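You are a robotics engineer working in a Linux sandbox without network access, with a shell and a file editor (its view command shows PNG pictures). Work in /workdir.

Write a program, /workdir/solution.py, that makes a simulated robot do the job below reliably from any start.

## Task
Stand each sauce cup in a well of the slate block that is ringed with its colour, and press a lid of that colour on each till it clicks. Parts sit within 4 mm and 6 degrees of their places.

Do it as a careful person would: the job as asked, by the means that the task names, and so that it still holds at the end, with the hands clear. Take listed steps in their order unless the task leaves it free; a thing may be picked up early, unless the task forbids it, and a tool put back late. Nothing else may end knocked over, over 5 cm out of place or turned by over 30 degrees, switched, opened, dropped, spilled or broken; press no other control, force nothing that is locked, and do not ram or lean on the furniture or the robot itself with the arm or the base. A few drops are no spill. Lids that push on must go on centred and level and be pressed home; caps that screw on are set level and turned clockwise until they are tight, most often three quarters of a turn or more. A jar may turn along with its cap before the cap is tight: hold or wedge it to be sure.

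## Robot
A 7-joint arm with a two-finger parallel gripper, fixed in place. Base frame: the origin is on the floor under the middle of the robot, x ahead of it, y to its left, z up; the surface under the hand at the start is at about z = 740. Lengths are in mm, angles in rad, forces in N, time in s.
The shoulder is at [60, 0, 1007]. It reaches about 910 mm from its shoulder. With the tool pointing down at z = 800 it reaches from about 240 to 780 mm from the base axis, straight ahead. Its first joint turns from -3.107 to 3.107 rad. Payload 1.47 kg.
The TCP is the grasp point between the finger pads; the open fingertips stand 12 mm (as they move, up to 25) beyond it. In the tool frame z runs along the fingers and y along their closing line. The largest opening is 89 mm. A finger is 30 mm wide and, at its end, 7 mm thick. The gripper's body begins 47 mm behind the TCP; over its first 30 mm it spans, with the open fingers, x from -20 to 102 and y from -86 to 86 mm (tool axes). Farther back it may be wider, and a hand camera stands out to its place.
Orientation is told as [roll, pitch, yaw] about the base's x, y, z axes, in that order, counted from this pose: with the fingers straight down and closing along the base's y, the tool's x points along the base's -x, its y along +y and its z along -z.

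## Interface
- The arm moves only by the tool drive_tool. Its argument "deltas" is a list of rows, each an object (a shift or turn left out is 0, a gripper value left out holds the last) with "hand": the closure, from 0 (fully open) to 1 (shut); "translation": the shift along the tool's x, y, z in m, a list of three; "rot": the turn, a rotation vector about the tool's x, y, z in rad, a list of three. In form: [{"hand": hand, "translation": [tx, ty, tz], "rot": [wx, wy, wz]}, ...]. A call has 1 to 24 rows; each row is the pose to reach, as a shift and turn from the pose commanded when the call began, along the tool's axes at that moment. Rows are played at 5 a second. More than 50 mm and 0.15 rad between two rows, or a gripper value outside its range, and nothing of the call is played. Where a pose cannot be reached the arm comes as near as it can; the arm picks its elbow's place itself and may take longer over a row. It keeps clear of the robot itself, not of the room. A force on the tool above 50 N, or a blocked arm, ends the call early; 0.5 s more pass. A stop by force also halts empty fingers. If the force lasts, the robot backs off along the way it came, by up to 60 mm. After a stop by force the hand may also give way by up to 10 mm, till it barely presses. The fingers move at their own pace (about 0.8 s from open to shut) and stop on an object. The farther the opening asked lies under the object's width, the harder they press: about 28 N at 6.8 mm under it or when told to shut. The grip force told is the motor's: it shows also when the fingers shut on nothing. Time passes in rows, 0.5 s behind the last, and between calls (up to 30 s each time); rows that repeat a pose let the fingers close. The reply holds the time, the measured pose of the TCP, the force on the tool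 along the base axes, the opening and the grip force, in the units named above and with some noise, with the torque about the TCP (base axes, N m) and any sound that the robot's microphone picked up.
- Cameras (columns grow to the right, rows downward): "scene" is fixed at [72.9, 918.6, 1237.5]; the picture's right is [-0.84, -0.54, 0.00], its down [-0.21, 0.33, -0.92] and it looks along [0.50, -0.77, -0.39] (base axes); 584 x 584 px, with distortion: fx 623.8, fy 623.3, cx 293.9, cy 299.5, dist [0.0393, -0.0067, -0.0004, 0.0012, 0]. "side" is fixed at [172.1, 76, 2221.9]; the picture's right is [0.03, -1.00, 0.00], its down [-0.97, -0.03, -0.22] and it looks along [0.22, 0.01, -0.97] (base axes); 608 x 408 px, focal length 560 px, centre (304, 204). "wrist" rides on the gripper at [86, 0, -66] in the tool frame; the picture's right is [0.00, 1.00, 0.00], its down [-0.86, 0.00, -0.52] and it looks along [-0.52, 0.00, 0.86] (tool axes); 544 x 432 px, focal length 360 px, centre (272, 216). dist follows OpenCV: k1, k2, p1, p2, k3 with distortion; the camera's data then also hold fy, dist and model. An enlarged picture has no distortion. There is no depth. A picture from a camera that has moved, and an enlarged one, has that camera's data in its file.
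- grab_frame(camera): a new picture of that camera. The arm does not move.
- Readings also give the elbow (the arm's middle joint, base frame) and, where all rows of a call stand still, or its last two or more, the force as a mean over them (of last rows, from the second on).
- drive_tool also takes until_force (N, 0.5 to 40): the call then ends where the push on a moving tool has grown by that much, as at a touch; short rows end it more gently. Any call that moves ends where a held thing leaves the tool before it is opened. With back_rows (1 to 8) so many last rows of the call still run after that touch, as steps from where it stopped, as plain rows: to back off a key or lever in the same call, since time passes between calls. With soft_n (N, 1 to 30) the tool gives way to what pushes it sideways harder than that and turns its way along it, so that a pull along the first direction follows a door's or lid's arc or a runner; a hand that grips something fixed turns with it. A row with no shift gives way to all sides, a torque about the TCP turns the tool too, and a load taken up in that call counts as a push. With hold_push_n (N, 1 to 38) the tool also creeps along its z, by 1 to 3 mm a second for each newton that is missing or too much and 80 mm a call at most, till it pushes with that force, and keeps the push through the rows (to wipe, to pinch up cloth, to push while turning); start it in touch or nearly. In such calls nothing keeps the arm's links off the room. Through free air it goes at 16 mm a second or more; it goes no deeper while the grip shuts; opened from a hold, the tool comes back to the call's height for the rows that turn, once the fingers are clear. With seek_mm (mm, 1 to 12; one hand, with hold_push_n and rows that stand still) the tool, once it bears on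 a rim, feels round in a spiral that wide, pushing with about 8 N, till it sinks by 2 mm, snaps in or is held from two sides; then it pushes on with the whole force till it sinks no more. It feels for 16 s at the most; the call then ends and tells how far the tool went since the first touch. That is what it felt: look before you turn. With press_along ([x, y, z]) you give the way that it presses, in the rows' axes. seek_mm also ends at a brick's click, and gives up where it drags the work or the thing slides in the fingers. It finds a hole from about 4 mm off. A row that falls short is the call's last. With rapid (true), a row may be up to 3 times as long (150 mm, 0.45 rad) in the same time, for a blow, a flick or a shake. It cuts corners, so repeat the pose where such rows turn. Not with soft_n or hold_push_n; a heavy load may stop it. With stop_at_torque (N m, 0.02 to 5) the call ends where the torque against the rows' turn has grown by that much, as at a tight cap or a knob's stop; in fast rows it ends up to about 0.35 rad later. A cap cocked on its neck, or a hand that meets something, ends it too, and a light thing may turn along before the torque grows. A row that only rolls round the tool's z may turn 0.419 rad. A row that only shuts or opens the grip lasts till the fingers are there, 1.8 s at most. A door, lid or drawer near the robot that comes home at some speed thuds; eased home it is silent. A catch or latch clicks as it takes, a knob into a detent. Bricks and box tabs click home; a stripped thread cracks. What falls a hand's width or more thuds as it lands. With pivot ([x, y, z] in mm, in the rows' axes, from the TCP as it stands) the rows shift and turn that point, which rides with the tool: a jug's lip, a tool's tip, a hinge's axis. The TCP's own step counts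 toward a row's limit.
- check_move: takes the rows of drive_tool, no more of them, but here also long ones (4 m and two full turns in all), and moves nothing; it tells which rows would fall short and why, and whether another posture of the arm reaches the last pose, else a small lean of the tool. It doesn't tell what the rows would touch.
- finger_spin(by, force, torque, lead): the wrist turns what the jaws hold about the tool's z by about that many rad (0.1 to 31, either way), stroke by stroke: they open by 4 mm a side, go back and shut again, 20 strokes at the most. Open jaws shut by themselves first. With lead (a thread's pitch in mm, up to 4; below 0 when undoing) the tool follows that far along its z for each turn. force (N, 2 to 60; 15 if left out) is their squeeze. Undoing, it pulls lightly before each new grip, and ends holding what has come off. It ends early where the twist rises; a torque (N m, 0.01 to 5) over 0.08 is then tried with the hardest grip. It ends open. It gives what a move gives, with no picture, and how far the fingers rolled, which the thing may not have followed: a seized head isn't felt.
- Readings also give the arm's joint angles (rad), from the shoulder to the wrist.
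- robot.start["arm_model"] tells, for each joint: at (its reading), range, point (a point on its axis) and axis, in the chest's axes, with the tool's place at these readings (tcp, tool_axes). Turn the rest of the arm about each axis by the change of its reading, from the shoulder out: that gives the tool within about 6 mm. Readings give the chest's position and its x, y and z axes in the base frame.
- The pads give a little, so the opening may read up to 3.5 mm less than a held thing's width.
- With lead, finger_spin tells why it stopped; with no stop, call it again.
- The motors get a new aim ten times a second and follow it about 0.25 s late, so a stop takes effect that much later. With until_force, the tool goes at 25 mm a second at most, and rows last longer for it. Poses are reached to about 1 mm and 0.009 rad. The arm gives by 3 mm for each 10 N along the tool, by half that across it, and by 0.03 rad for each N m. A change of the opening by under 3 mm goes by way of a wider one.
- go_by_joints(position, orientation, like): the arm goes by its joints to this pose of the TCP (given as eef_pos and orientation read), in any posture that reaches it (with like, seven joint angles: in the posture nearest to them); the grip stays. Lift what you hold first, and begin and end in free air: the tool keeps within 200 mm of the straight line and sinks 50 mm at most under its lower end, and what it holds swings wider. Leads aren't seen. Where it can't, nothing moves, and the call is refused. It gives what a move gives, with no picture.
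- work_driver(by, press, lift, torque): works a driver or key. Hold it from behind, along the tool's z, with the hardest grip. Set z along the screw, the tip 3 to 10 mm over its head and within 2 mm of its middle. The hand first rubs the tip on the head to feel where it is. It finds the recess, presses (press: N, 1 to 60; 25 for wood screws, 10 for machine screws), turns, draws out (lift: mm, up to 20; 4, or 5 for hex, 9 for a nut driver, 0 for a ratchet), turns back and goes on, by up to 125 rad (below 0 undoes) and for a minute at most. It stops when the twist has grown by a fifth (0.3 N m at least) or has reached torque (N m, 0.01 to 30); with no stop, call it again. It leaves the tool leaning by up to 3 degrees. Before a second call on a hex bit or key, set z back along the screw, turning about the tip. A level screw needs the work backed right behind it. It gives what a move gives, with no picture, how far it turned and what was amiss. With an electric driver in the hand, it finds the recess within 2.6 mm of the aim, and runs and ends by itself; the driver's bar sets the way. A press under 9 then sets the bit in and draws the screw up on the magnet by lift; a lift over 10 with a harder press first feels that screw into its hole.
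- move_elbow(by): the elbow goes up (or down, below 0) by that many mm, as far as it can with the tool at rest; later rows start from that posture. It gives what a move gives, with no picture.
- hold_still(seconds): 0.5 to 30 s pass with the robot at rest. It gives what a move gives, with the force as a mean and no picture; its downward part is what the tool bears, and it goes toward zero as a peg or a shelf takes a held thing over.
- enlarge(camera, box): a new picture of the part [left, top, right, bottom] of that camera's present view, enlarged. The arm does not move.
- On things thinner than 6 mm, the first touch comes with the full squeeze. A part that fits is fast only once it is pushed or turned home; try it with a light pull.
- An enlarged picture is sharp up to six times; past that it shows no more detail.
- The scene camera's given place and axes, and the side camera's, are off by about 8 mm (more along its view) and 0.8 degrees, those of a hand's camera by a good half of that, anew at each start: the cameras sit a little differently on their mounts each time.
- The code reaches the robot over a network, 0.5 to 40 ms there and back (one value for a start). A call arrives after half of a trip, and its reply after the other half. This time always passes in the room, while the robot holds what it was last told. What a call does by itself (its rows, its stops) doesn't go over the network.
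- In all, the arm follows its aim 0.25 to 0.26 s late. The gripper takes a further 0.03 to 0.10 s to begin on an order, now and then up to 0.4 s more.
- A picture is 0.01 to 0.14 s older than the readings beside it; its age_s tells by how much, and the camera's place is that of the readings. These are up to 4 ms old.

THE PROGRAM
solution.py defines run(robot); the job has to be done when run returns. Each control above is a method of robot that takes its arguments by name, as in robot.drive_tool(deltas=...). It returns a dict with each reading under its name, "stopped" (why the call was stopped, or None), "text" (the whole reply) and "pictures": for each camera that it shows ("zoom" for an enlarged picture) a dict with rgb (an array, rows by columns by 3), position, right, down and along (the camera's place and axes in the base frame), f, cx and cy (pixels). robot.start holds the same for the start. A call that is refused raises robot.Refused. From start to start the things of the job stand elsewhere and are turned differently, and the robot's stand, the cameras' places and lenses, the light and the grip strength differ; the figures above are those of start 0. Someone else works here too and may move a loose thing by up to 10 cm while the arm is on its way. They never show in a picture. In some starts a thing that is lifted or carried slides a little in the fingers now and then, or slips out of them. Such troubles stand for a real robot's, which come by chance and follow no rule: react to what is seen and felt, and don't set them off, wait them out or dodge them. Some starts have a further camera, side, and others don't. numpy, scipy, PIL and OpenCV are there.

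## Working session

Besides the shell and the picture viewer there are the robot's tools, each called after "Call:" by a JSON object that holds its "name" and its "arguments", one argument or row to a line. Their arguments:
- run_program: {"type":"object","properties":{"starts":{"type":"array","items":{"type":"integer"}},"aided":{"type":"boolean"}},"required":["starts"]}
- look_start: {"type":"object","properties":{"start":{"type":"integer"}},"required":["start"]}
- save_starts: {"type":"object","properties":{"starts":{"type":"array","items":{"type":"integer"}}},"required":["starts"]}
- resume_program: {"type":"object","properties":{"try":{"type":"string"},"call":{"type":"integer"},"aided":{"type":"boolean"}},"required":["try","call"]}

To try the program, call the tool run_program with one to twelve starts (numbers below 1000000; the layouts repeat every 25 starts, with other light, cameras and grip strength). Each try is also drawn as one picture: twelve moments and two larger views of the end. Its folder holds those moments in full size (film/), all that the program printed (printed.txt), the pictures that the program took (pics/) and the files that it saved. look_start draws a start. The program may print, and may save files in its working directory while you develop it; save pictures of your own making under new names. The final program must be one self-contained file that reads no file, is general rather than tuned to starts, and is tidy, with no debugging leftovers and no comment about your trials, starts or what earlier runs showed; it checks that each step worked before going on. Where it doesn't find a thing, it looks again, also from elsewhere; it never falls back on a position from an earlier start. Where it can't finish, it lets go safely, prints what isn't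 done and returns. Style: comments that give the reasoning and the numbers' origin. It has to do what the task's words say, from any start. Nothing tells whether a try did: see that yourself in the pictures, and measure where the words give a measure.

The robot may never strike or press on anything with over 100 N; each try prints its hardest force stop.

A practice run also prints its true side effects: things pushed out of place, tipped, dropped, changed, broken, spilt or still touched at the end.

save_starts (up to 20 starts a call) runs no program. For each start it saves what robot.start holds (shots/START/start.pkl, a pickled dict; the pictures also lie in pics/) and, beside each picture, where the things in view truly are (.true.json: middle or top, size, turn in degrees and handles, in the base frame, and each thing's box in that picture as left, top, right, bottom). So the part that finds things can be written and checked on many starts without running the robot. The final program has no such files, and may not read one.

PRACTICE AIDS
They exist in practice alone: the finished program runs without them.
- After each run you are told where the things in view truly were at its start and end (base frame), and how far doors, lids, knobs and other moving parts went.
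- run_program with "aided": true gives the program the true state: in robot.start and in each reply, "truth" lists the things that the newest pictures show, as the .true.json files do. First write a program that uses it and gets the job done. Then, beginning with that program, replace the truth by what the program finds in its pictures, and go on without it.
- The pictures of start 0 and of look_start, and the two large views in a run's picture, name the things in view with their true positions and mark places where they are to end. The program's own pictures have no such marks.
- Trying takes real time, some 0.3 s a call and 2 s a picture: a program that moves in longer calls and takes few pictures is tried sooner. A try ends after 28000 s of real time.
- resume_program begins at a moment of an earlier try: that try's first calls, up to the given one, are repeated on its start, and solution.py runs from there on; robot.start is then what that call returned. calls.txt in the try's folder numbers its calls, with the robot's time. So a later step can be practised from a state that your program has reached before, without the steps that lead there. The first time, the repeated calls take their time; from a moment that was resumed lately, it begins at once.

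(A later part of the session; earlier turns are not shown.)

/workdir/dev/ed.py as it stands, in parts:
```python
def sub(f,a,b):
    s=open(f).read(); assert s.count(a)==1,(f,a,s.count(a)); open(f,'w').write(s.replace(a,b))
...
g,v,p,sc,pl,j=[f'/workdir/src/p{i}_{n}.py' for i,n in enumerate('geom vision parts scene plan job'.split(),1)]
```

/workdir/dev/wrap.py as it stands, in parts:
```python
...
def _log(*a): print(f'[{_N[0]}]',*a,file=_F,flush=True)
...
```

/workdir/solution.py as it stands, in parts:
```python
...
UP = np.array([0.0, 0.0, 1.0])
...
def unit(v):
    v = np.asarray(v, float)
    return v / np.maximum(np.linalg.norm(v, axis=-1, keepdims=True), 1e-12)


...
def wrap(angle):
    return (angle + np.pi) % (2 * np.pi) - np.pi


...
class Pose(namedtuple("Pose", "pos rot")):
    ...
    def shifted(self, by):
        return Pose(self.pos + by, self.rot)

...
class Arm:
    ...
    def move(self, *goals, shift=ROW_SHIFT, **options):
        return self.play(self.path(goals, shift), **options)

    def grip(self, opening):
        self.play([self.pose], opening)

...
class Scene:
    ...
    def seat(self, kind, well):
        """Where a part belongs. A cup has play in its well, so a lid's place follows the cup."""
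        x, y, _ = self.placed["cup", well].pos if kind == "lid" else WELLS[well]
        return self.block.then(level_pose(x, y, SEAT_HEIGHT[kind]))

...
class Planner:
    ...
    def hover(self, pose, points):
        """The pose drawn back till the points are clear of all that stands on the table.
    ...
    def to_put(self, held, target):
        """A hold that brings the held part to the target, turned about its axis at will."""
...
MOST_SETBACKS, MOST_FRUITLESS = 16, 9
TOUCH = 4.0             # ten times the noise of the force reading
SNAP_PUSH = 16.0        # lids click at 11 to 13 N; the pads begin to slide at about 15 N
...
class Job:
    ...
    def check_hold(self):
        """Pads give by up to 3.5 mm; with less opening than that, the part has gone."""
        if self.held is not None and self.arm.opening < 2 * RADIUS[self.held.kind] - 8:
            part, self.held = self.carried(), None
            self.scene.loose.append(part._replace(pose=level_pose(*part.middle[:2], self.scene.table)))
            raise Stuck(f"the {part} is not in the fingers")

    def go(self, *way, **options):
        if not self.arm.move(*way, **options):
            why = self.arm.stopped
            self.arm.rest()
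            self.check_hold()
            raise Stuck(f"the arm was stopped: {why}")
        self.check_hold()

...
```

```bash
cd /workdir; cat src/p2_vision.py src/p3_parts.py
```

```text
# --------------------------------------------------------------------------- pictures

COLOURS = ("red", "yellow", "cream")

# The plan is a picture of the table from above that covers all that the arm can reach.
PLAN_ORIGIN, PLAN_STEP, PLAN_SIZE = np.array([150.0, -850.0]), 2.0, (450, 850)


def ramp(values, zero, one):
    return np.clip((values - zero) / (one - zero), 0, 1)


def tones(rgb):
    """Log of red/green, of blue/green and of green. Shade changes only the last of them."""
    logs = np.log(cv2.GaussianBlur(rgb, (0, 0), 0.8) + 6)
    return np.dstack([logs[..., 0] - logs[..., 1], logs[..., 2] - logs[..., 1], logs[..., 1]])


def wood_tone(views):
    """The commonest warm tone is the table's; it serves as the grey card."""
    seen = np.vstack([tones(v.rgb)[::4, ::4].reshape(-1, 3) for v in views])
    seen = seen[(seen[:, 2] > np.log(45)) & (seen[:, 0] - seen[:, 1] > 0.12)]
    counts, reds, blues = np.histogram2d(*seen[:, :2].T, bins=100, range=[[-1, 1]] * 2)
    i, j = np.unravel_index(cv2.GaussianBlur(counts, (0, 0), 2).argmax(), counts.shape)
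    near = np.linalg.norm(seen[:, :2] - [reds[i], blues[j]], axis=1) < 0.08
    return np.median(seen[near], axis=0)


class View:
    """A picture of the hand camera, with its geometry and the materials that it shows."""

    def __init__(self, picture, tool, opening, mount_error, wood):
        axes = np.c_[picture["right"], picture["down"], picture["along"]]
        self.told = Pose(np.array(picture["position"]), Rotation.from_matrix(axes).as_matrix())
        self.pose = self.told.then(mount_error)
        self.tool = tool
        self.focal = picture["f"]
        self.centre = np.array([picture["cx"], picture["cy"]]) - 0.5     # as array indices
        self.rgb = picture["rgb"].astype(np.float32)
        self.wood = wood
        self.open = np.ones(self.rgb.shape[:2], np.float32)
        for low, high in finger_boxes(opening)[:6]:
            self.hide(tool.outer(list(product(*zip(low, high)))), 5)

    def project(self, points):
        local = self.pose.inner(points)
        return local[..., :2] / np.maximum(local[..., 2:], 5.0) * self.focal + self.centre

    def on_level(self, point, z):
        """Where the line of sight through the point meets the height z."""
        ray = point - self.pose.pos
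        return self.pose.pos + ray * (z - self.pose.pos[2]) / ray[2]

    def hide(self, points, margin):
        """Leaves out what a convex thing covers, and a margin of pixels round it."""
        hull = cv2.convexHull(np.round(self.project(points)).astype(np.int32))
        cv2.fillConvexPoly(self.open, hull, 0)
        cv2.polylines(self.open, [hull], True, 0, 2 * margin)

    def without(self, parts):
        """The same view, less what the parts cover."""
        view = copy(self)
        view.open = self.open.copy()
        for part in parts:
            if self.pose.inner(part.skin)[:, 2].min() > 20:
                view.hide(part.skin, 3)
        return view

    @staticmethod
    def sample(image, pixels):
        grid = pixels.reshape(len(pixels), -1, 2).astype(np.float32)
        values = cv2.remap(image, grid, None, cv2.INTER_LINEAR)
        return values.reshape(pixels.shape[:-1] + image.shape[2:])

    def sees(self, points):
        """The share of the points that are in sight."""
        return float(np.mean(self.sample(self.open, self.project(np.atleast_2d(points))) > 0.5))

    def share(self, material, points):
        """The share of the material at those of the points that are in sight."""
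        pixels = self.project(points)
        weight = self.sample(self.open, pixels)
        return float(self.sample(self.materials[material], pixels) @ weight / (weight.sum() + 1e-6))

    @cached_property
    def materials(self):
        """For each material, how much each pixel looks like it (0 to 1).

        The bounds lie between the materials' tones, taken relative to the wood's.
        """
        red, blue, light = (tones(self.rgb) - self.wood).astype(np.float32).transpose(2, 0, 1)
        pale = ramp(blue - red, 0.10, 0.22) * ramp(red, 0.0, -0.05) * ramp(blue, 0.62, 0.48)
        return {"red": ramp(red, 0.20, 0.34),
                "yellow": ramp(blue, -0.16, -0.34) * ramp(red, 0.34, 0.20),
                "cream": pale * ramp(light, -0.55, -0.25),
                "blue": ramp(blue, 0.48, 0.62),
                "brown": ramp(blue + red, 0.10, 0.20) * ramp(red, -0.08, -0.02) * ramp(red, 0.34, 0.24),
                "dark": ramp(light + red, -0.3, -0.8)}

    def plan(self, image, z):
        """The image as it lies on the plan at the height z."""
        corners = np.float32([[0, 0], [1, 0], [0, 1]]) * PLAN_STEP + PLAN_ORIGIN
        origin, along, across = self.pose.inner(np.c_[corners, np.full(3, z)])
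        lens = np.array([[self.focal, 0, self.centre[0]], [0, self.focal, self.centre[1]], [0, 0, 1]])
        return cv2.warpPerspective(image, lens @ np.c_[along - origin, across - origin, origin],
                                   PLAN_SIZE, flags=cv2.INTER_LINEAR | cv2.WARP_INVERSE_MAP)


def showing(views, points):
    """The three views that show the points best. Under 35 degrees, things hide each other."""
    steep = [v for v in views if unit(v.pose.pos - np.mean(points, axis=0))[2] > 0.57]
    return sorted((v for v in steep if v.sees(points) > 0.6), key=lambda v: -v.sees(points))[:3]


def mosaic(views, material, z):
    seen = sum(v.plan(v.open, z) for v in views)
    return sum(v.plan(v.materials[material] * v.open, z) for v in views) / np.maximum(seen, 0.5)


def best_match(plan, pattern, reach, yaws):
    """Finds the place and yaw at which a pattern fits the plan best.

    pattern(x, y) lists pairs of an area and its weight; the score is the weighted sum of the
    plan's means over the areas. Gives (score, x, y, yaw).
    """
    ticks = np.arange(-round(reach / PLAN_STEP), round(reach / PLAN_STEP) + 1) * PLAN_STEP
    x, y = np.meshgrid(ticks, ticks)
    matches = []
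    for yaw in yaws:
        cos, sin = np.cos(yaw), np.sin(yaw)
        kernel = sum(area * weight / area.sum()
                     for area, weight in pattern(cos * x + sin * y, cos * y - sin * x))
        scores = cv2.filter2D(plan, -1, kernel.astype(np.float32), borderType=cv2.BORDER_CONSTANT)
        _, score, _, cell = cv2.minMaxLoc(scores)
        matches.append((score, *(PLAN_ORIGIN + np.array(cell) * PLAN_STEP), yaw))
    return max(matches)


# --------------------------------------------------------------------------- fitting outlines

# An outline is a function (pose, view) -> points and tangents, in the thing's own axes, of
# the edges that the view should show.

Edges = namedtuple("Edges", "points normals offsets strengths")
Fit = namedtuple("Fit", "pose score")

# Red less green, blue less green and brightness. Hue counts most, so shadows mislead less.
EDGE_MIX = np.float32([[1.6, -1.6, 0], [0, -1.2, 1.2], [0.35, 0.35, 0]]).T


def find_edges(view, outline, pose, spread, darker_outside=False):
    """Looks for the picture's edge across each point of an outline, within about spread mm.

    Gives the points that are in sight, their normals in space, how far along them the edges
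    lie, and how distinct these are (0 to 1).
    """
    local, tangents = outline(pose, view)
    points, tangents = pose.outer(local), tangents @ pose.rot.T
    normals = unit(np.cross(points - view.pose.pos, tangents))
    pixels = view.project(points)
    across = view.project(points + normals) - pixels
    along = view.project(points + tangents) - pixels
    # Half a pixel to a step, yet no more steps than a wide search needs.
    step = max(0.5 / np.median(np.linalg.norm(across, axis=1)), spread / 8)
    count = int(np.ceil(2 * spread / step)) + 3
    offsets = np.arange(-count, count + 1) * step
    lines = pixels[:, None] + across[:, None] * offsets[:, None]
    seen = view.sample(view.open, lines) > 0.99
    # Three lines side by side even out grain and the herbs in the sauce.
    rgb = sum(view.sample(view.rgb, lines + along[:, None] * side) for side in (-0.9, 0, 0.9)) / 3
    # Slopes count relative to the line's level; the offset keeps dark grain from looking large.
    slopes = gaussian_filter1d(rgb, 1.3, axis=1, order=1) / (rgb.mean(axis=1, keepdims=True) + 25) @ EDGE_MIX
    contrast = np.linalg.norm(slopes, axis=2) * minimum_filter1d(seen, 7, axis=1)
    if darker_outside:
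        contrast *= slopes[..., 2] < 0
    before, here, after = contrast[:, :-2], contrast[:, 1:-1], contrast[:, 2:]
    strength = here ** 2 / (here ** 2 + 0.014 ** 2) * (here >= before) * (here >= after)
    merit = strength * here ** 0.25 * np.exp(-0.5 * (offsets[1:-1] / spread) ** 2)
    best = np.arange(len(points)), merit.argmax(axis=1)
    between = (after - before)[best] / (2 * (2 * here - before - after)[best] + 1e-9)
    found = offsets[1:-1][best[1]] + np.clip(between, -0.5, 0.5) * step
    keep = seen[:, count - 3:count + 4].all(axis=1)
    return Edges(points[keep], normals[keep], found[keep], strength[best][keep])


def join(edge_sets):
    return Edges(*(np.concatenate(column) for column in zip(*edge_sets)))


def leverage(edges, frame):
    """How each edge point moves along its normal as the thing shifts and turns in a frame."""
    return np.c_[edges.normals @ frame.rot,
                 np.cross(edges.points - frame.pos, edges.normals) @ frame.rot]


def robust_step(matrix, edges, spread, doubt, so_far):
    """The change that brings an outline onto its edges, heedless of stray ones.

    doubt tells how far each unknown may be from its first guess, and so_far how far it
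    has come.
    """
    prior = np.diag(1 / np.maximum(doubt, 1e-5) ** 2)
    noise = max(0.5, spread / 2)
    change = np.zeros(len(doubt))
    for scale in (1.5, 0.7, 0.4):
        misfit = (edges.offsets - matrix @ change) / (scale * spread)
        weighted = matrix.T * (edges.strengths / (1 + misfit ** 2) ** 2 / noise ** 2)
        change = np.linalg.solve(weighted @ matrix + prior, weighted @ edges.offsets - prior @ so_far)
    return change


def support(edges, tolerance):
    """The share of an outline that has a distinct edge on it. A few points prove little."""
    return float(np.sum(edges.strengths * np.exp(-0.5 * (edges.offsets / tolerance) ** 2))
                 / max(len(edges.offsets), 50))


def fit(views, outline, pose, doubt, spreads, frame=None, **options):
    """Moves a thing from the given pose till its outline lies on the edges of all views.

    doubt holds three shifts and three turns, along the axes of frame and about its origin
    (by default the base axes and the thing's origin); a zero keeps that one as it is.
    """
    frame = frame or Pose(pose.pos, np.eye(3))
    in_frame = frame.inverse().then(pose)
    so_far = np.zeros(6)
    for spread in spreads:
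        edges = join(find_edges(v, outline, pose, spread, **options) for v in views)
        change = robust_step(leverage(edges, frame), edges, spread, doubt, so_far)
        so_far += change
        frame = frame.then(Pose(change[:3], turn(change[3:])))
        pose = frame.then(in_frame)
    edges = join(find_edges(v, outline, pose, spreads[-1], **options) for v in views)
    return Fit(pose, support(edges, 0.6 * spreads[-1]))


def circle_edge(radius, height, count):
    points = circle(radius, height, count)
    return points, np.cross(UP, points) / radius


def line_edges(corners, count):
    shares = (np.arange(count)[:, None] + 0.5) / count
    sides = list(zip(np.array(corners[:-1], float), np.array(corners[1:], float)))
    return (np.vstack([a + (b - a) * shares for a, b in sides]),
            np.vstack([np.tile(unit(b - a), (count, 1)) for a, b in sides]))


# --------------------------------------------------------------------------- block, boards, leaflet

ON_TABLE = np.array([20, 20, 0, 0, 0, 0.2])     # the doubt of a thing that can only slide
WELLS = np.array([(i * WELL_PITCH, j * WELL_PITCH, 0) for i in (-1, 0, 1) for j in (-0.5, 0.5)])
RING_BAND = circle(RING_RADII[1] - 2.5, RING_HEIGHT, 24)


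def ring_outline(_pose, _view):
    """The rings' outer edges, which neither cups nor lids cover from above."""
    points, tangents = circle_edge(RING_RADII[1], RING_HEIGHT, 40)
    return np.vstack([points + well for well in WELLS]), np.tile(tangents, (len(WELLS), 1))


def fit_block(views, pose, spreads=(4, 2, 1, 0.7)):
    return fit(views, ring_outline, pose, ON_TABLE, spreads, darker_outside=True)


def find_block(views, table):
    """The block is the dark rectangle with six light rings. Gives its rough pose, or None."""
    def pattern(x, y):
        radius = np.min([np.hypot(x - wx, y - wy) for wx, wy, _ in WELLS], axis=0)
        edge = np.maximum(np.abs(x) - BLOCK_SIZE[0] / 2, np.abs(y) - BLOCK_SIZE[1] / 2)
        return [((edge < 0) & (radius > RING_RADII[1] + 2), 1.0),
                ((radius > RING_RADII[0]) & (radius < RING_RADII[1]), -0.7),
                ((edge > 4) & (edge < 16), -0.3)]

    score, x, y, yaw = best_match(mosaic(views, "dark", table + RING_HEIGHT), pattern, 176,
                                  np.radians(np.arange(0, 180, 3)))
    return level_pose(x, y, table, yaw) if score > 0.3 else None


def calibrate(views, block):
    """Finds how the camera sits on its mount, and with that the block's true pose.

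    The rings are level and must come out in one place, however the hand is turned and
    tilted. Gives the mount's error and the block's fit.
    """
    error = Pose(np.zeros(3), np.eye(3))
    doubt = np.array([10, 10, 15, 0.02, 0.02, 0.02, 30, 30, 30, 0, 0, 0.2])
    so_far = np.zeros(12)
    for spread in (7, 7, 5, 3, 2, 1, 1, 0.7, 0.7):
        for view in views:
            view.pose = view.told.then(error)
        sets = [find_edges(v, ring_outline, block, spread, darker_outside=True) for v in views]
        matrix = np.vstack([np.c_[-leverage(e, v.pose), leverage(e, block)] for e, v in zip(sets, views)])
        change = robust_step(matrix, join(sets), spread, doubt, so_far)
        so_far += change
        error = error.then(Pose(change[:3], turn(change[3:6])))
        block = block.then(Pose(change[6:9], turn(change[9:])))
    for view in views:
        view.pose = view.told.then(error)
    return error, fit_block(views, block, (0.7,))


def ring_colours(views, block):
    return [max(COLOURS, key=lambda c: sum(v.share(c, block.outer(RING_BAND + well)) for v in views))
            for well in WELLS]


def ring_match(views, block, colours):
    """The share of the rings in sight that has the expected colour."""
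    rings = [block.outer(RING_BAND + well) for well in WELLS]
    shares, weights = zip(*((v.share(colour, ring), v.sees(ring) + 1e-6)
                            for v in views for colour, ring in zip(colours, rings)))
    return np.average(shares, weights=weights)


def find_tabletop(views, table, known):
    """The outline round the known one and all the wood in sight; beyond lie floor and wall."""
    seen = sum(v.plan(v.open, table) for v in views) > 0.5
    wood = seen & (sum(mosaic(views, m, table) for m in views[0].materials) < 0.3)
    cells = np.argwhere(cv2.morphologyEx(np.uint8(wood), cv2.MORPH_OPEN, np.ones((15, 15))).T)
    return cv2.convexHull(np.float32(np.vstack([known, PLAN_ORIGIN + cells * PLAN_STEP])))[:, 0]


def find_boards(views, table):
    """The poses of the two boards; a finger must not come down on their edges."""
    half_x, half_y, height = BOARD_SIZE[0] / 2, BOARD_SIZE[1] / 2, BOARD_SIZE[2]

    def pattern(x, y):
        edge = np.maximum(np.abs(x) - half_x, np.abs(y) - half_y)
        return [(edge < 0, 0.5), ((edge > -16) & (edge < 0), 0.5), ((edge > 0) & (edge < 16), -1.0)]

    def outline(_pose, _view):
        return line_edges([(i * half_x, j * half_y, height - 1)
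                           for i, j in ((1, 1), (-1, 1), (-1, -1), (1, -1), (1, 1))], 20)

    boards = []
    for material in ("blue", "brown"):
        score, x, y, yaw = best_match(mosaic(views, material, table + height), pattern, 184,
                                      np.radians(np.arange(0, 180, 4)))
        if score > 0.3:
            boards.append(fit(views, outline, level_pose(x, y, table, yaw), ON_TABLE, (5, 3, 2)).pose)
    return boards


def find_leaflet(views, table):
    """The pose of the middle of the sheet's lower edge, x pointing to its back; or None."""
    half, rise = LEAFLET_SIZE[1] / 2, LEAFLET_SIZE[2]

    def pattern(x, y):
        # The ends tell the sheet's lower edge from the foot of the wall, which runs on.
        within, beside = np.abs(y) < half, np.abs(np.abs(y) - half - 30) < 25
        return [(within & (x > 0) & (x < 16), 1.0), (within & (x < 0) & (x > -12), -0.8),
                (beside & (x > 0) & (x < 16), -0.6)]

    def outline(_pose, _view):
        return line_edges([(LEAFLET_SLOPE / 2, half, rise / 2), (0, half, 1), (0, -half, 1),
                           (LEAFLET_SLOPE / 2, -half, rise / 2)], 30)

    score, x, y, yaw = best_match(mosaic(views, "cream", table), pattern, 270,
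                                  np.radians(np.arange(-60, 61, 2)))
    if score < 0.35:
        return None
    return fit(views, outline, level_pose(x, y, table, yaw), ON_TABLE, (8, 5, 3, 2)).pose


# --------------------------------------------------------------------------- cups and lids

# Circles that show as edges, as (radius, height). A cup is clear: what shows is its sauce.
SAUCE_TOP, CUP_FOOT = (22.15, 29.4), (18.5, 1.2)
LID_TOP, LID_FOOT = (28.1, 8.4), (28.1, 0.2)
RECESS_TOP, RECESS_FOOT = (23.0, 9.5), (22.0, 7.7)
ENDS = {"cup": (CUP_FOOT, SAUCE_TOP), "lid": (LID_FOOT, LID_TOP)}
LYING_TILT = np.pi / 2 - np.arctan2(RADIUS["cup"] - CUP_FOOT[0], HEIGHT["cup"])


class Part(namedtuple("Part", "kind colour pose")):
    """A cup or a lid; its pose lies in the middle of its underside."""

    @property
    def middle(self):
        return self.pose.outer(UP * HEIGHT[self.kind] / 2)

    @property
    def face(self):
        """The middle of the sauce's or the lid's top."""
        return self.pose.outer(UP * ENDS[self.kind][1][1])

    @property
    def tilt(self):
        return angle_between(self.pose.axis, UP)

    @property
    def solid(self):
        return Drum(self.pose, RADIUS[self.kind], HEIGHT[self.kind])

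    @property
    def skin(self):
        """Points round its lower and upper edge."""
        return self.pose.outer(np.vstack([circle(ENDS[self.kind][0][0], 0, 24),
                                          circle(RADIUS[self.kind], HEIGHT[self.kind], 24)]))

    def __str__(self):
        return f"{self.colour} {self.kind}"


def part_outline(kind, detail, pose, view):
    """The edges of a part that are in sight: the two ends and the flanks of a cut cone.

    Edges that run close together mislead a wide search, so detail picks "face" (the top's
    edge), "silhouette" or "all".
    """
    foot, top = ENDS[kind]
    if detail == "face":
        return circle_edge(*top, 56)
    eye = pose.inner(view.pose.pos)
    flare = (top[0] - foot[0]) / (top[1] - foot[1])
    # The wall faces the eye within this angle on either side of the eye's bearing.
    cosine = (foot[0] + flare * (eye[2] - foot[1])) / max(length(eye[:2]), 1e-6)
    half_angle, bearing = np.arccos(np.clip(cosine, -1, 1)), np.arctan2(eye[1], eye[0])
    # Seen from above, the foot lies in the part's own shade and is given fewer points.
    foot_count = 20 if detail == "all" and unit(eye)[2] > 0.6 else 56
    edges = []
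    for end, count, face_shows in ((foot, foot_count, eye[2] < foot[1]), (top, 56, eye[2] > top[1])):
        points, tangents = circle_edge(*end, count)
        wall_shows = np.abs(wrap(np.arctan2(points[:, 1], points[:, 0]) - bearing)) < half_angle
        shows = wall_shows | face_shows if detail == "all" else wall_shows ^ face_shows
        edges.append((points[shows], tangents[shows]))
    if abs(cosine) < 0.6:
        for angle in (bearing - half_angle, bearing + half_angle):
            ends = [(r * np.cos(angle), r * np.sin(angle), z) for r, z in (foot, top)]
            edges.append(line_edges(ends, 1 + int((top[1] - foot[1]) * length(unit(eye)[:2]) / 4)))
    if detail == "all" and kind == "lid" and eye[2] > HEIGHT["lid"]:
        edges += [circle_edge(*RECESS_TOP, 28), circle_edge(*RECESS_FOOT, 28)]
    return tuple(np.vstack(column) for column in zip(*edges))


def fit_part(views, part, detail, spreads, doubt=(10, 10, 4, 0.15, 0.15, 0.15), axes=np.eye(3)):
    """Fits a part to the views; gives its new self and the share of its outline that shows.

    It turns about the middle of its top face, whose place the pictures tell best.
    """
    pose, score = fit(views, partial(part_outline, part.kind, detail), part.pose, np.array(doubt),
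                      spreads, Pose(part.face, axes))
    return part._replace(pose=pose), score


def best_fit(views, guesses, **freedom):
    """Fits each guess roughly and then in detail; gives the winner and its score."""
    pixel = np.mean([length(v.pose.pos - guesses[0].face) / v.focal for v in views])
    rough = []
    for guess in guesses:
        # A pale wall takes on the table's hue and leaves the face to stand out; a deep
        # colour shows as a silhouette.
        for detail in ("all" if guess.kind == "cup" else "silhouette", "face"):
            part, _ = fit_part(views, guess, detail, (5, 3, 2), **freedom)
            if all(length(part.face - p.face) > 0.7 or angle_between(part.pose.axis, p.pose.axis) > 0.03
                   for p in rough):
                rough.append(part)
    finest = np.clip(pixel, 0.6, 1.5)
    return max((fit_part(views, part, "all", (1.5, 1.5, 1, finest, finest), **freedom) for part in rough),
               key=itemgetter(1))


def is_filled(views, part):
    """Tells whether the part's inside shows its colour; the ring of an empty well has edges too."""
    inside = np.vstack([centre + circle(10, 0, 12) for centre in (part.face, part.middle)])
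    return any(view.share(part.colour, inside) > 0.45 for view in views)


def tilted_guesses(part, angle):
    """The part itself, and tipped by the angle to six sides about the middle of its face."""
    hinge = Pose(part.face, part.pose.rot)
    turns = [Pose(np.zeros(3), turn(axis)) for axis in circle(angle, 0, 6)]
    return [part] + [part._replace(pose=hinge.then(t).then(hinge.inverse()).then(part.pose)) for t in turns]


def disc_scores(shares, seen, core, halo):
    """How much more of a colour there is within the radius core than in the band halo."""
    ticks = np.arange(-(halo[1] // PLAN_STEP), halo[1] // PLAN_STEP + 1) * PLAN_STEP
    radius = np.hypot(*np.meshgrid(ticks, ticks))
    means = []
    for area, least in ((radius < core, 0.7), ((radius > halo[0]) & (radius < halo[1]), 0.1)):
        kernel = np.float32(area / area.sum())
        means.append(cv2.filter2D(shares, -1, kernel) / np.maximum(cv2.filter2D(seen, -1, kernel), least))
    return means[0] - means[1]


def coloured_spots(views, z, least):
    """Where a part-sized patch of one of the colours stands out; as (colour, place)."""
    seen = np.minimum(sum(v.plan(v.open, z) for v in views), 1)
    scores = np.array([disc_scores(mosaic(views, c, z), seen, 17, (34, 44)) for c in COLOURS])
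    best = scores.max(axis=0)
    while True:
        _, score, _, cell = cv2.minMaxLoc(best)
        if score < least:
            return
        yield COLOURS[scores[:, cell[1], cell[0]].argmax()], np.r_[PLAN_ORIGIN + np.array(cell) * PLAN_STEP, z]
        cv2.circle(best, cell, int(34 / PLAN_STEP), 0, -1)


def centre_of_patch(views, colour, place, radius, reach=20.0):
    """The middle of a level disc of that colour within reach of the place."""
    cells = int((reach + radius + 8) / PLAN_STEP)
    ticks = np.arange(-cells, cells + 1) * PLAN_STEP
    x, y = np.meshgrid(ticks, ticks)
    grid = place + np.dstack([x, y, 0 * x])
    pixels = [v.project(grid) for v in views]
    seen = sum(v.sample(v.open, p) for v, p in zip(views, pixels))
    shares = sum(v.sample(v.materials[colour], p) * v.sample(v.open, p) for v, p in zip(views, pixels))
    scores = disc_scores(shares / np.maximum(seen, 0.5), np.minimum(seen, 1), radius, (radius, radius + 8))
    scores -= 0.02 * (np.hypot(x, y) / reach) ** 2 + (np.hypot(x, y) > reach)
    return grid.reshape(-1, 3)[scores.argmax()]


def part_at(kind, colour, point, height, axis=UP):
    """A part whose axis passes through the point at the given height over its underside."""
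    return Part(kind, colour, Pose(point - axis * height, turn(swing(UP, axis))))


def recognise(views, colour, place, floor):
    """Tells what makes a spot of colour by trying each way that a part can rest on the floor."""
    def centre(height, radius):
        near = np.mean([v.on_level(place, floor + height) for v in views], axis=0)
        return centre_of_patch(views, colour, near, radius)

    found = []
    for kind, (_, (radius, height)) in ENDS.items():
        guess = part_at(kind, colour, centre(height + BOARD_SIZE[2] / 2, radius), height)
        found.append(best_fit(views, [guess]))
    if max(score for _, score in found) < 0.6:
        middle = centre(23, 20)
        found.append(best_fit(views, [part_at("cup", colour, middle, 16, axis)
                                      for axis in circle(np.sin(LYING_TILT), np.cos(LYING_TILT), 16)]))
    return max(found, key=itemgetter(1))
```

```bash
cd /workdir; cat src/p4_scene.py src/p5_plan.py; cat dev/wrap.py dev/ed.py
```

```text
# --------------------------------------------------------------------------- what stands where

SURE = 0.5              # true fits show 0.6 to 0.9 of their outline, false ones under 0.4
LIKELY = 0.38           # enough where a thing is expected, and shaded or partly hidden
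CLEAR_SPOT = 0.42       # parts give spots of 0.7 and more, the block's rings about 0.35
CLUTTER_HEIGHT = 57.0   # the tallest that a part gets: a cup that lies on a board
SEAT_HEIGHT = {"cup": BLOCK_SIZE[2] - WELL_DEPTH,
               "lid": BLOCK_SIZE[2] - WELL_DEPTH + HEIGHT["cup"] - LID_OVERLAP}
MOST_OFFSET, MOST_TILT = 4.0, np.radians(6)     # from the task


class Scene:
    """What is known of the table and the things on it."""

    def __init__(self):
        self.table = TABLE_GUESS
        self.tabletop = np.zeros((0, 2))
        self.block = self.leaflet = None
        self.boards = []
        self.rings = []         # the colour of each well
        self.loose = []         # the parts that are not in their places yet
        self.placed = {}        # (kind, well): the part's pose in the block's axes

    def seat(self, kind, well):
        """Where a part belongs. A cup has play in its well, so a lid's place follows the cup."""
        x, y, _ = self.placed["cup", well].pos if kind == "lid" else WELLS[well]
        return self.block.then(level_pose(x, y, SEAT_HEIGHT[kind]))

    def placed_part(self, kind, well):
        return Part(kind, self.rings[well], self.block.then(self.placed[kind, well]))

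    def all_parts(self):
        return self.loose + [self.placed_part(*key) for key in self.placed]

    def open_wells(self, kind, colour=None):
        """The wells that wait for such a part."""
        return [well for well, ring in enumerate(self.rings)
                if colour in (None, ring) and (kind, well) not in self.placed
                and (kind == "cup" or ("cup", well) in self.placed)]

    def sits_in(self, part, well):
        return (length(part.pose.pos - self.seat(part.kind, well).pos) < MOST_OFFSET
                and part.tilt < MOST_TILT)

    def note_placed(self, part, well):
        x, y, _ = self.block.inner(part.face)
        self.placed[part.kind, well] = level_pose(x, y, SEAT_HEIGHT[part.kind])

    def strike_off(self, kind, well):
        """Counts a placed part as loose again, so that it gets a close look."""
        self.loose.append(self.placed_part(kind, well))
        del self.placed[kind, well]

    def over_block(self, place, margin=0.0):
        return clearance([[*place[:2], self.table]], [slab(self.block, BLOCK_SIZE)]) < margin

    def forget(self, part):
        self.loose = [other for other in self.loose if other is not part]

    def within_table(self, place):
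        """How far a place lies within the table's edge."""
        return cv2.pointPolygonTest(self.tabletop, (float(place[0]), float(place[1])), True)

    def mask_leaflet(self, view):
        """The leaflet shows printed cups and lids, which must not be taken for real ones."""
        if self.leaflet is not None:
            depth, width, height = LEAFLET_SIZE
            profile = np.vstack([np.linspace((0, 0), (LEAFLET_SLOPE, height), 12), (depth, 0)])
            points = self.leaflet.outer([(x, y, z) for x, z in profile
                                         for y in np.linspace(-width / 2, width / 2, 12)])
            points = points[view.pose.inner(points)[:, 2] > 20]
            if len(points):
                view.hide(points, 3)

    def _bounds(self, floor, margin):
        """The table up to that height over it, and the leaflet's sheet, prop and foot."""
        bounds = [slab(level_pose(z=self.table), (4000, 4000, floor))]
        if self.leaflet is not None:
            depth, width, height = LEAFLET_SIZE
            sheet = self.leaflet.then(Pose(np.zeros(3), turn([0, np.arctan2(LEAFLET_SLOPE, height), 0])))
            # The sheet counts as so thick that it cannot slip between the hand's points.
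            for thickness, half in ((20, width / 2), (depth, LEAFLET_PROP / 2)):
                bounds.append(Box(sheet, np.array([0, -half, 0]) - margin,
                                  np.array([thickness, half, np.hypot(LEAFLET_SLOPE, height)]) + margin))
            bounds.append(slab(self.leaflet.then(level_pose(depth / 2)), (depth, width, LEAFLET_FOOT)))
        return bounds

    def airspace(self):
        """The obstacles on the way. Parts get moved unseen, so any spot may hold one."""
        return self._bounds(CLUTTER_HEIGHT, 6)

    def obstacles(self, margin, but=None):
        """All that stands about, wider by the margin."""
        return (self._bounds(0, margin + 3) + [slab(self.block, BLOCK_SIZE, margin)]
                + [slab(board, BOARD_SIZE, margin / 2) for board in self.boards]
                + [Drum(p.pose, RADIUS[p.kind] + margin, HEIGHT[p.kind])
                   for p in self.all_parts() if p is not but])

    def track_block(self, views):
        """Measures the block afresh near its last place; tells whether it is there."""
        views = [v.without(self.all_parts()) for v in views]
        return self._accept_block(views, fit_block(views, self.block))

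    def refind_block(self, views):
        """Looks for the block all over the table. Only the colours tell its two ends apart."""
        rough = find_block(views, self.table)
        return rough is not None and self._accept_block(views, max(
            (fit_block(views, rough.then(level_pose(yaw=yaw))) for yaw in (0, np.pi)),
            key=lambda found: ring_match(views, found.pose, self.rings)))

    def _accept_block(self, views, found):
        good = found.score > LIKELY and ring_match(views, found.pose, self.rings) > LIKELY
        if good:
            self.block = found.pose
        return good

    def take_stock(self, views, least=CLEAR_SPOT):
        """Brings the list of loose parts up to date wherever the views show the table."""
        known, self.loose = self.loose, []
        for part in known:
            seen_by = showing(views, part.skin)
            if seen_by:
                self._enter(seen_by, *best_fit(seen_by, tilted_guesses(part, 0.2)))
            else:
                self.loose.append(part)
        for colour, place in coloured_spots(views, self.table + 22, least):
            seen_by = showing(views, place + circle(RADIUS["cup"], 0, 12))
            if not seen_by or self.within_table(place) < 10:
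                continue
            if not seen_by[0].without(self.all_parts()).sees(place):
                continue
            floors = [self.table]
            if self.over_block(place, 20):
                floors += [self.table + BLOCK_SIZE[2], self.table + SEAT_HEIGHT["lid"] + LID_OVERLAP]
            part, score = max((recognise(seen_by, colour, place, floor) for floor in floors), key=itemgetter(1))
            self._enter(showing(views, part.skin), part, score)

    def _enter(self, views, part, score):
        """Lists a part, unless its fit is poor, sinks into the table or doubles another."""
        sunk = self.table - part.skin[:, 2].min()
        if score < SURE or sunk > 10 or not is_filled(views, part) or any(
                other.kind == part.kind and length(other.middle - part.middle) < HEIGHT[part.kind] * 0.8
                for other in self.all_parts()):
            return
        wells = [w for w in self.open_wells("cup", part.colour) if part.kind == "cup" and self.sits_in(part, w)]
        if wells:
            self.note_placed(part, wells[0])
        else:
            self.loose.append(part._replace(pose=part.pose.shifted(UP * max(sunk, 0))))


# --------------------------------------------------------------------------- choosing poses

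MOST_TWIST = 2.15       # with the elbow swung out, the last joint is then near its stop
MOST_LEAN = 1.0         # past this, the gripper's body meets the table before the pads do
HEADROOM = 12.0         # kept from all obstacles on the way; long moves arrive up to 4 mm off
# The pads bear on the widest circle and reach so far below it. That leaves their lowest
# corner 1.5 mm over a lid's underside, and 7 mm over the block at a cup in its well.
GRIP_HEIGHT = {"cup": HEIGHT["cup"], "lid": LID_TOP[1]}
GRIP_DEPTH = {"cup": 12.0, "lid": 6.9}
RELEASE_GAP = 5.0       # on each side of a part that is let go

Hold = namedtuple("Hold", "pose opening hover way")


def grip_pose(kind, azimuth, pitch):
    """The tool's pose in a part's axes: closing across it, and pitched about that line.

    A pitched pad hangs down by one corner, so the hold moves toward that corner.
    """
    depth, sin = GRIP_DEPTH[kind], max(abs(np.sin(pitch)), 1e-6)
    from_side = min(PAD_HALF_WIDTH, depth / 2 / sin)
    from_tip = min(depth, (depth - from_side * sin) / max(np.cos(pitch), 1e-6))
    rot = turn(UP * azimuth) @ turn([0, pitch, 0]) @ TOOL_DOWN
    touch = [np.sign(pitch) * (from_side - PAD_HALF_WIDTH), 0, tip_length(2 * RADIUS[kind]) - from_tip]
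    return Pose(UP * GRIP_HEIGHT[kind] - rot @ touch, rot)


class Planner:
    """Finds poses that are in reach and clear of everything, and the ways to them."""

    def __init__(self, arm, scene):
        self.arm, self.scene = arm, scene

    def strain(self, pose):
        """A cost for leaning, twisting and stretching; infinite where the arm cannot go."""
        lean, twist = self.arm.lean_and_twist(pose)
        slack = self.arm.slack(pose)
        if abs(twist) > MOST_TWIST or slack < 3 or length(lean) > 1.3:
            return np.inf
        return 0.8 * length(lean) ** 2 + 0.04 * twist ** 2 + 0.8 * max(0, 1 - slack / 25) ** 2

    def hover(self, pose, points):
        """The pose drawn back till the points are clear of all that stands on the table.

        It goes the steepest way on which the pads pass what stands between them, or along
        the fingers where that keeps farther from the leaflet.
        """
        lack = self.scene.table + CLUTTER_HEIGHT + HEADROOM - pose.outer(points)[:, 2].min()
        ways = [UP - pose.rot[:, 1] * pose.rot[2, 1]] + [-pose.axis] * int(pose.axis[2] < -0.5)
        leaflet = self.scene.airspace()[1:]

        def room(shift):
            return min(HEADROOM, *(self.arm.room(pose.shifted(shift * share), points, leaflet)
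                                   for share in (0.5, 1)))

        return pose.shifted(max((way * max(lack, 0) / way[2] for way in ways), key=room))

    def way_to(self, goal, points, then=()):
        """Poses that lead to the goal, straight if possible, else higher and nearer the robot."""
        arm, airspace = self.arm, self.scene.airspace()
        need = min(HEADROOM, *(arm.room(p, points, airspace) for p in (arm.pose, goal))) - 3
        for pull, rise in ((0, 0), (0, 25), (70, 25), (140, 50), (240, 100)):
            detour = [p.shifted([-np.clip(p.pos[0] - 450, 0, pull), 0, rise]) for p in (arm.pose, goal)]
            way = detour + [goal] if rise else [goal]
            if (all(arm.slack(p) > 0 and arm.room(p, points, airspace) > need for p in arm.path(way, 25))
                    and arm.can_reach(way + list(then))):
                return way
        return None

    def _first_clear(self, options, kind, riding=np.zeros((0, 3)), but=None):
        """The cheapest of the options (cost, pose, opening, margin) that can be carried out.

        The fingers must be clear both open and on the part, there and on the way down.
        """
        ranked = sorted(((cost + self.strain(pose), pose, *rest) for cost, pose, *rest in options),
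                        key=itemgetter(0))
        refusals = 0
        for cost, pose, opening, margin in ranked:
            if cost == np.inf or refusals == 8:
                break
            obstacles = self.scene.obstacles(margin, but)
            points = np.vstack([hand_points(opening), hand_points(2 * RADIUS[kind])])
            if self.arm.room(pose, points, obstacles) < 0.3:
                continue
            hover = self.hover(pose, np.vstack([points, riding]))
            if all(self.arm.room(pose.shifted((hover.pos - pose.pos) * share), points, obstacles) > 0.3
                   for share in (0.15, 0.4, 0.7, 1)):
                way = self.way_to(hover, np.vstack([points, riding]), [pose])
                if way:
                    return Hold(pose, opening, hover, way)
                refusals += 1
        return None

    def to_grip(self, part):
        """A hold on the part, along its axis where reach and neighbours allow."""
        pitches = np.radians([8, 16, 24, 31, 38, 44, 49, 54, 60, 67, 75, 90, 105, 120])
        pitches = pitches[pitches < MOST_LEAN + part.tilt]
        options = []
        for azimuth, pitch in product(np.radians(range(0, 360, 6)), np.r_[0, pitches, -pitches]):
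            pose = part.pose.then(grip_pose(part.kind, azimuth, pitch))
            # Pitched below zero, the camera would hang low over the block.
            cost = (0.3 * abs(pitch) + pitch ** 2) * (2 if pitch < 0 else 1)
            # Where it is tight: less opening, less margin, and at last a shallower hold.
            for extra, gap, margin, rise in ((0, 8, 5, 0), (0.3, 5, 2.5, 0.5), (1, 3, 0.5, 1.5)):
                options.append((cost + extra, pose.shifted(UP * rise), 2 * (RADIUS[part.kind] + gap), margin))
        return self._first_clear(options, part.kind, but=part)

    def to_put(self, held, target):
        """A hold that brings the held part to the target, turned about its axis at will."""
        options = []
        now = self.arm.pose.then(held.pose)
        aligned = turn(swing(now.axis, target.axis)) @ now.rot
        for yaw, (extra, margin) in product(np.radians(range(-180, 180, 15)), ((0, 3), (0.5, 0))):
            pose = Pose(target.pos, turn(target.axis * yaw) @ aligned).then(held.pose.inverse())
            options.append((extra + 0.1 * abs(yaw), pose, 2 * (RADIUS[held.kind] + RELEASE_GAP), margin))
        return self._first_clear(options, held.kind, held.skin)

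    def free_spots(self):
        """Places on the bare table with room round them, well within reach; the best first."""
        spots = np.array([self.arm.shoulder * [1, 1, 0] + [r * np.cos(b), r * np.sin(b), self.scene.table]
                          for r in range(340, 600, 30) for b in np.radians(range(-66, 67, 4))])
        room = np.min([o.distance(spots + UP * 4) for o in self.scene.obstacles(0)[1:]]
                      + [[self.scene.within_table(spot) - 30 for spot in spots]], axis=0)
        merit = np.minimum(room, 100) - 0.05 * np.linalg.norm(spots - self.arm.pose.pos, axis=1)
        return [spots[i] for i in np.argsort(-merit) if room[i] > 45]

    def to_see(self, target, distance, points, unlike=None, twist=None):
        """The way to a pose whose camera faces the target, from another side than the view unlike."""
        arm = self.arm
        outward = turn(UP * arm.bearing(target))
        options = []
        for ahead, aside, turned, farther in product((0, 0.3, 0.6, 0.9, 1.2), (0, -0.35, 0.35),
                                                     np.linspace(-2, 2, 9), (0, 70)):
            rot = arm.compose(target, outward @ [aside, -ahead, 0], turned).rot
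            along = rot @ CAMERA_ALONG
            pose = Pose(target - along * (distance + farther) - rot @ CAMERA_PLACE, rot)
            # Flatter than 50 degrees, neighbours hide the target; two views need 25 degrees
            # between them to tell heights.
            if angle_between(along, -UP) > 0.87 or unlike and angle_between(along, unlike.pose.axis) < 0.44:
                continue
            effort = 0.2 * length(turn_between(arm.pose.rot, rot)) if twist is None else abs(turned - twist)
            options.append((self.strain(pose) + effort + farther / 100, pose))
        airspace = self.scene.airspace()
        clear = (pose for cost, pose in sorted(options, key=itemgetter(0))
                 if cost < np.inf and arm.room(pose, points, airspace) > HEADROOM
                 and clearance(np.linspace(pose.outer(CAMERA_PLACE), target, 12)[:-2], airspace[1:]) > 25)
        return next(filter(None, (self.way_to(pose, points) for pose in islice(clear, 8))), None)


# ---- dev logging
import time as _t, pickle as _pk, traceback as _tb
np.set_printoptions(suppress=True,precision=1,linewidth=200)
_F=None; _N=[0]; _V=[]; _T={}
def _log(*a): print(f'[{_N[0]}]',*a,file=_F,flush=True)
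def _ps(p): return f'{p} {p.middle} T{np.degrees(p.tilt):.1f}'
def _fmt(x):
    if isinstance(x,Part): return _ps(x)
    if isinstance(x,Hold): return f'Hold({_fmt(x.pose)} op{x.opening} way{len(x.way)})'
    if isinstance(x,Pose):
        l,t=_J[0].arm.lean_and_twist(x); return f'{x.pos} lean{np.degrees(length(l)):.0f} tw{t:.2f} sl{_J[0].arm.slack(x):.0f}'
    if isinstance(x,View): return f'V{x.n}'
    if isinstance(x,(list,tuple)): return '['+', '.join(_fmt(y) for y in x)+']'
    if isinstance(x,float): return f'{x:.2f}'
    return str(x)
_J=[None]
def _trace(cls,name,after=None):
    f=getattr(cls,name)
    def g(self,*a,**k):
        t0=_t.process_time()
        try: r=f(self,*a,**k)
        except Stuck as e:
            if not hasattr(e,'seen'): e.seen=1; _log('!!',name,e)
            raise
        _log(name,_fmt(a),'->',_fmt(r),after(self) if after else '',f'{_t.process_time()-t0:.1f}s'); return r
    setattr(cls,name,g)
def _held(j): return '' if j.held is None else f'held {j.held.face} ax {j.held.pose.axis*57.3} op {j.arm.opening} J {np.array(j.robot.d["joint angles"])}'
for _n in ('inspect','measure_seated','aim','stand_cup','press_lid','press_with_fingertips','set_down','recover','review_block','survey','look_round'): _trace(Job,_n)
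_trace(Job,'pick',_held); _trace(Job,'measure_held',_held)
_trace(Job,'get_to_know',lambda j:f'{j.mount_error.pos} blk {j.scene.block.pos} {j.scene.rings} leaf {j.scene.leaflet and j.scene.leaflet.pos} boards {[b.pos for b in j.scene.boards]}')
_trace(Job,'feel',lambda j:f'at {j.arm.pose.pos} F {j.arm.force} {j.arm.sounds} op {j.arm.opening}')
_trace(Planner,'to_grip'); _trace(Arm,'seek',lambda a:f'at {a.pose.pos} {a.sounds} {a.stopped}')
_trace(Scene,'take_stock',lambda s:'; '.join(_ps(p) for p in s.loose))
_bf=best_fit
def best_fit(views,guesses,**k):
    r=_bf(views,guesses,**k)
    if k: _log('   fit',_fmt(views),len(guesses),_ps(r[0]),'d',r[0].face-guesses[0].face,f'{r[1]:.2f}')
    return r
_en=Scene._enter
def _enter(self,views,part,score):
    if score<.62 or not is_filled(views,part): _log('   weak',_ps(part),is_filled(views,part),f'{score:.2f}')
    return _en(self,views,part,score)
_ab=Scene._accept_block
def _acc(self,views,f):
    _log('   block',f'{f.score:.2f} {ring_match(views,f.pose,self.rings):.2f}',f.pose.pos); return _ab(self,views,f)
Scene._accept_block=_acc
_trace(Job,'unwind',lambda j:f"{j.robot.d['joint angles']} {j.arm.pose.pos}")
Scene._enter=_enter
_vi=View.__init__
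def _vinit(self,picture,tool,opening,*a):
    _vi(self,picture,tool,opening,*a); self.n=len(_V)
    p=dict(picture); p['rgb']=cv2.imencode('.png',p['rgb'])[1]; _V.append((_N[0],p,tuple(tool),opening))
View.__init__=_vinit
_ji=Job.__init__
def _jinit(self,r): _J[0]=self; _ji(self,r)
Job.__init__=_jinit
class _R:
    def __init__(s,r): s.r=r; s.start=r.start; s.Refused=r.Refused; s.low=9999
    def __getattr__(s,n):
        def f(**k):
            _N[0]+=1
            d=getattr(s.r,n)(**k)
            if n=='check_move' and 'fall short' in d['text']: _log('   check:',d['text'][:260].replace('\n',' '))
            if n=='drive_tool' and (d['stopped'] and 'until_force' not in k and 'seek_mm' not in k or 'short' in d['text']): _log('   STOP',d['text'][:400].replace('\n',' '))
            if 'heard' in d: _log('   heard',d['heard'])
            if 'elbow' in d: s.low=min(s.low,d['elbow'][2]); s.d=d
            for t in d.get('truth',[]):
                key=(t['name'],tuple(t['centre']),t['tilt'])
                if key not in _T: _T[key]=1; _log('      truth',*key)
            return d
        return f
_run=run
def run(robot):
    global _F
    _F=open('log.txt','w'); r=_R(robot)
    try: _run(r)
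    except Exception: _log(_tb.format_exc()); print(_tb.format_exc()[-600:])
    j=_J[0]; s=j.scene
    print('calls',_N[0],'pics',len(_V),'t',r.d['t'],'cpu',round(_t.process_time()),'elbow',r.low)
    _pk.dump((_V,j.wood,tuple(j.mount_error),s.block and tuple(s.block),s.leaflet and tuple(s.leaflet)),open('views.pkl','wb'))
def sub(f,a,b):
    s=open(f).read(); assert s.count(a)==1,(f,a,s.count(a)); open(f,'w').write(s.replace(a,b))
def between(f,a,b,new):
    s=open(f).read(); assert s.count(a)==1,(f,a,s.count(a)); i=s.index(a); k=s.index(b,i+1); open(f,'w').write(s[:i]+new+s[k:])
g,v,p,sc,pl,j=[f'/workdir/src/p{i}_{n}.py' for i,n in enumerate('geom vision parts scene plan job'.split(),1)]
```

```bash
cd /workdir/dev; python3 - <<'E'
from ed import *
sub(j,'''    def go(self, *way, **options):
        if not''','''    def go(self, *way, **options):
        if self.held is not None:
            options.setdefault("shift", CARRY_SHIFT)
        if not''')
sub(j,'''TOUCH = 4.0 ''','''CARRY_SHIFT = 25.0      # half the top speed, since the cups are open
TOUCH = 4.0 ''')
E
cat > inject.py <<'E'

# ---- dev fault injection: drop a cup and a lid over the block
_rng=np.random.default_rng(); _cnt={'cup':0,'lid':0}; _when={'cup':_rng.integers(1,7),'lid':_rng.integers(1,7)}
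_aim0=Job.aim
def _aim(self,well):
    k=self.held.kind; _cnt[k]+=1
    if _cnt[k]==_when[k]:
        hold=self.planner.to_put(self.held,self.scene.seat(k,well))
        if hold:
            back=unit((self.arm.pose.pos-hold.hover.pos)*[1,1,0])*_rng.uniform(8,90)
            self.go(*hold.way[:-1],hold.hover.shifted(back))
            _log('!! INJECT drop',self.held,back)
            self.arm.grip(72); self.arm.move(self.arm.pose.shifted(UP*20)); self.arm.grip(0); self.check_hold()
    return _aim0(self,well)
Job.aim=_aim
E
cat > build.sh <<'E'
#!/bin/sh
# dev/build.sh [final|inject]
cd /workdir; cat src/p[1-9]*.py > solution.py
[ "$1" = final ] || cat dev/wrap.py >> solution.py
[ "$1" = inject ] && cat dev/inject.py >> solution.py
python3 -c "import solution" && echo built $1; rm -rf __pycache__
E
./build.sh; grep -h '!!' ../runs/023*/log.txt | head -20; cat t_map.py
```

```text
built
[212] !! pick the cream cup is no longer where it was
[221] !! aim the cream cup is not in the fingers
[446] !! pick the cream lid is no longer where it was
[92] !! pick the yellow cup is no longer where it was
[234] !! aim the red cup is not in the fingers
[245] !! aim the cream cup is not in the fingers
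[438] !! aim the red lid is not in the fingers
[191] !! aim the cream cup is not in the fingers
from t_plan import *
job=world(12); sc=job.scene; arm=job.arm; sc.boards=[]
for kind,ly,side in (('lid',155,-1),('lid',55,-1),('lid',-45,-1),('cup',-45,1),('cup',55,1),('cup',155,1)):
    sc.leaflet=level_pose(770,ly,740); sc.block=level_pose(600,ly,740,np.pi/2); print(kind,ly)
    for gap in (20,30,40,55):
        row=''
        for x in range(800,920,15):
            p=Part(kind,'red',level_pose(x,ly+side*(210+gap+RADIUS[kind]),740)); sc.loose=[p]
            if length(p.middle-arm.shoulder)>902: break
            goto(job,arm.compose([700,p.middle[1],950],np.zeros(3),0)); job.planner.way_to=lambda *a:[1]
            h=job.planner.to_grip(p); row+='X' if h is None else f'{h.opening/2-RADIUS[kind]:.0f}'
        print('  gap',gap,row)
```

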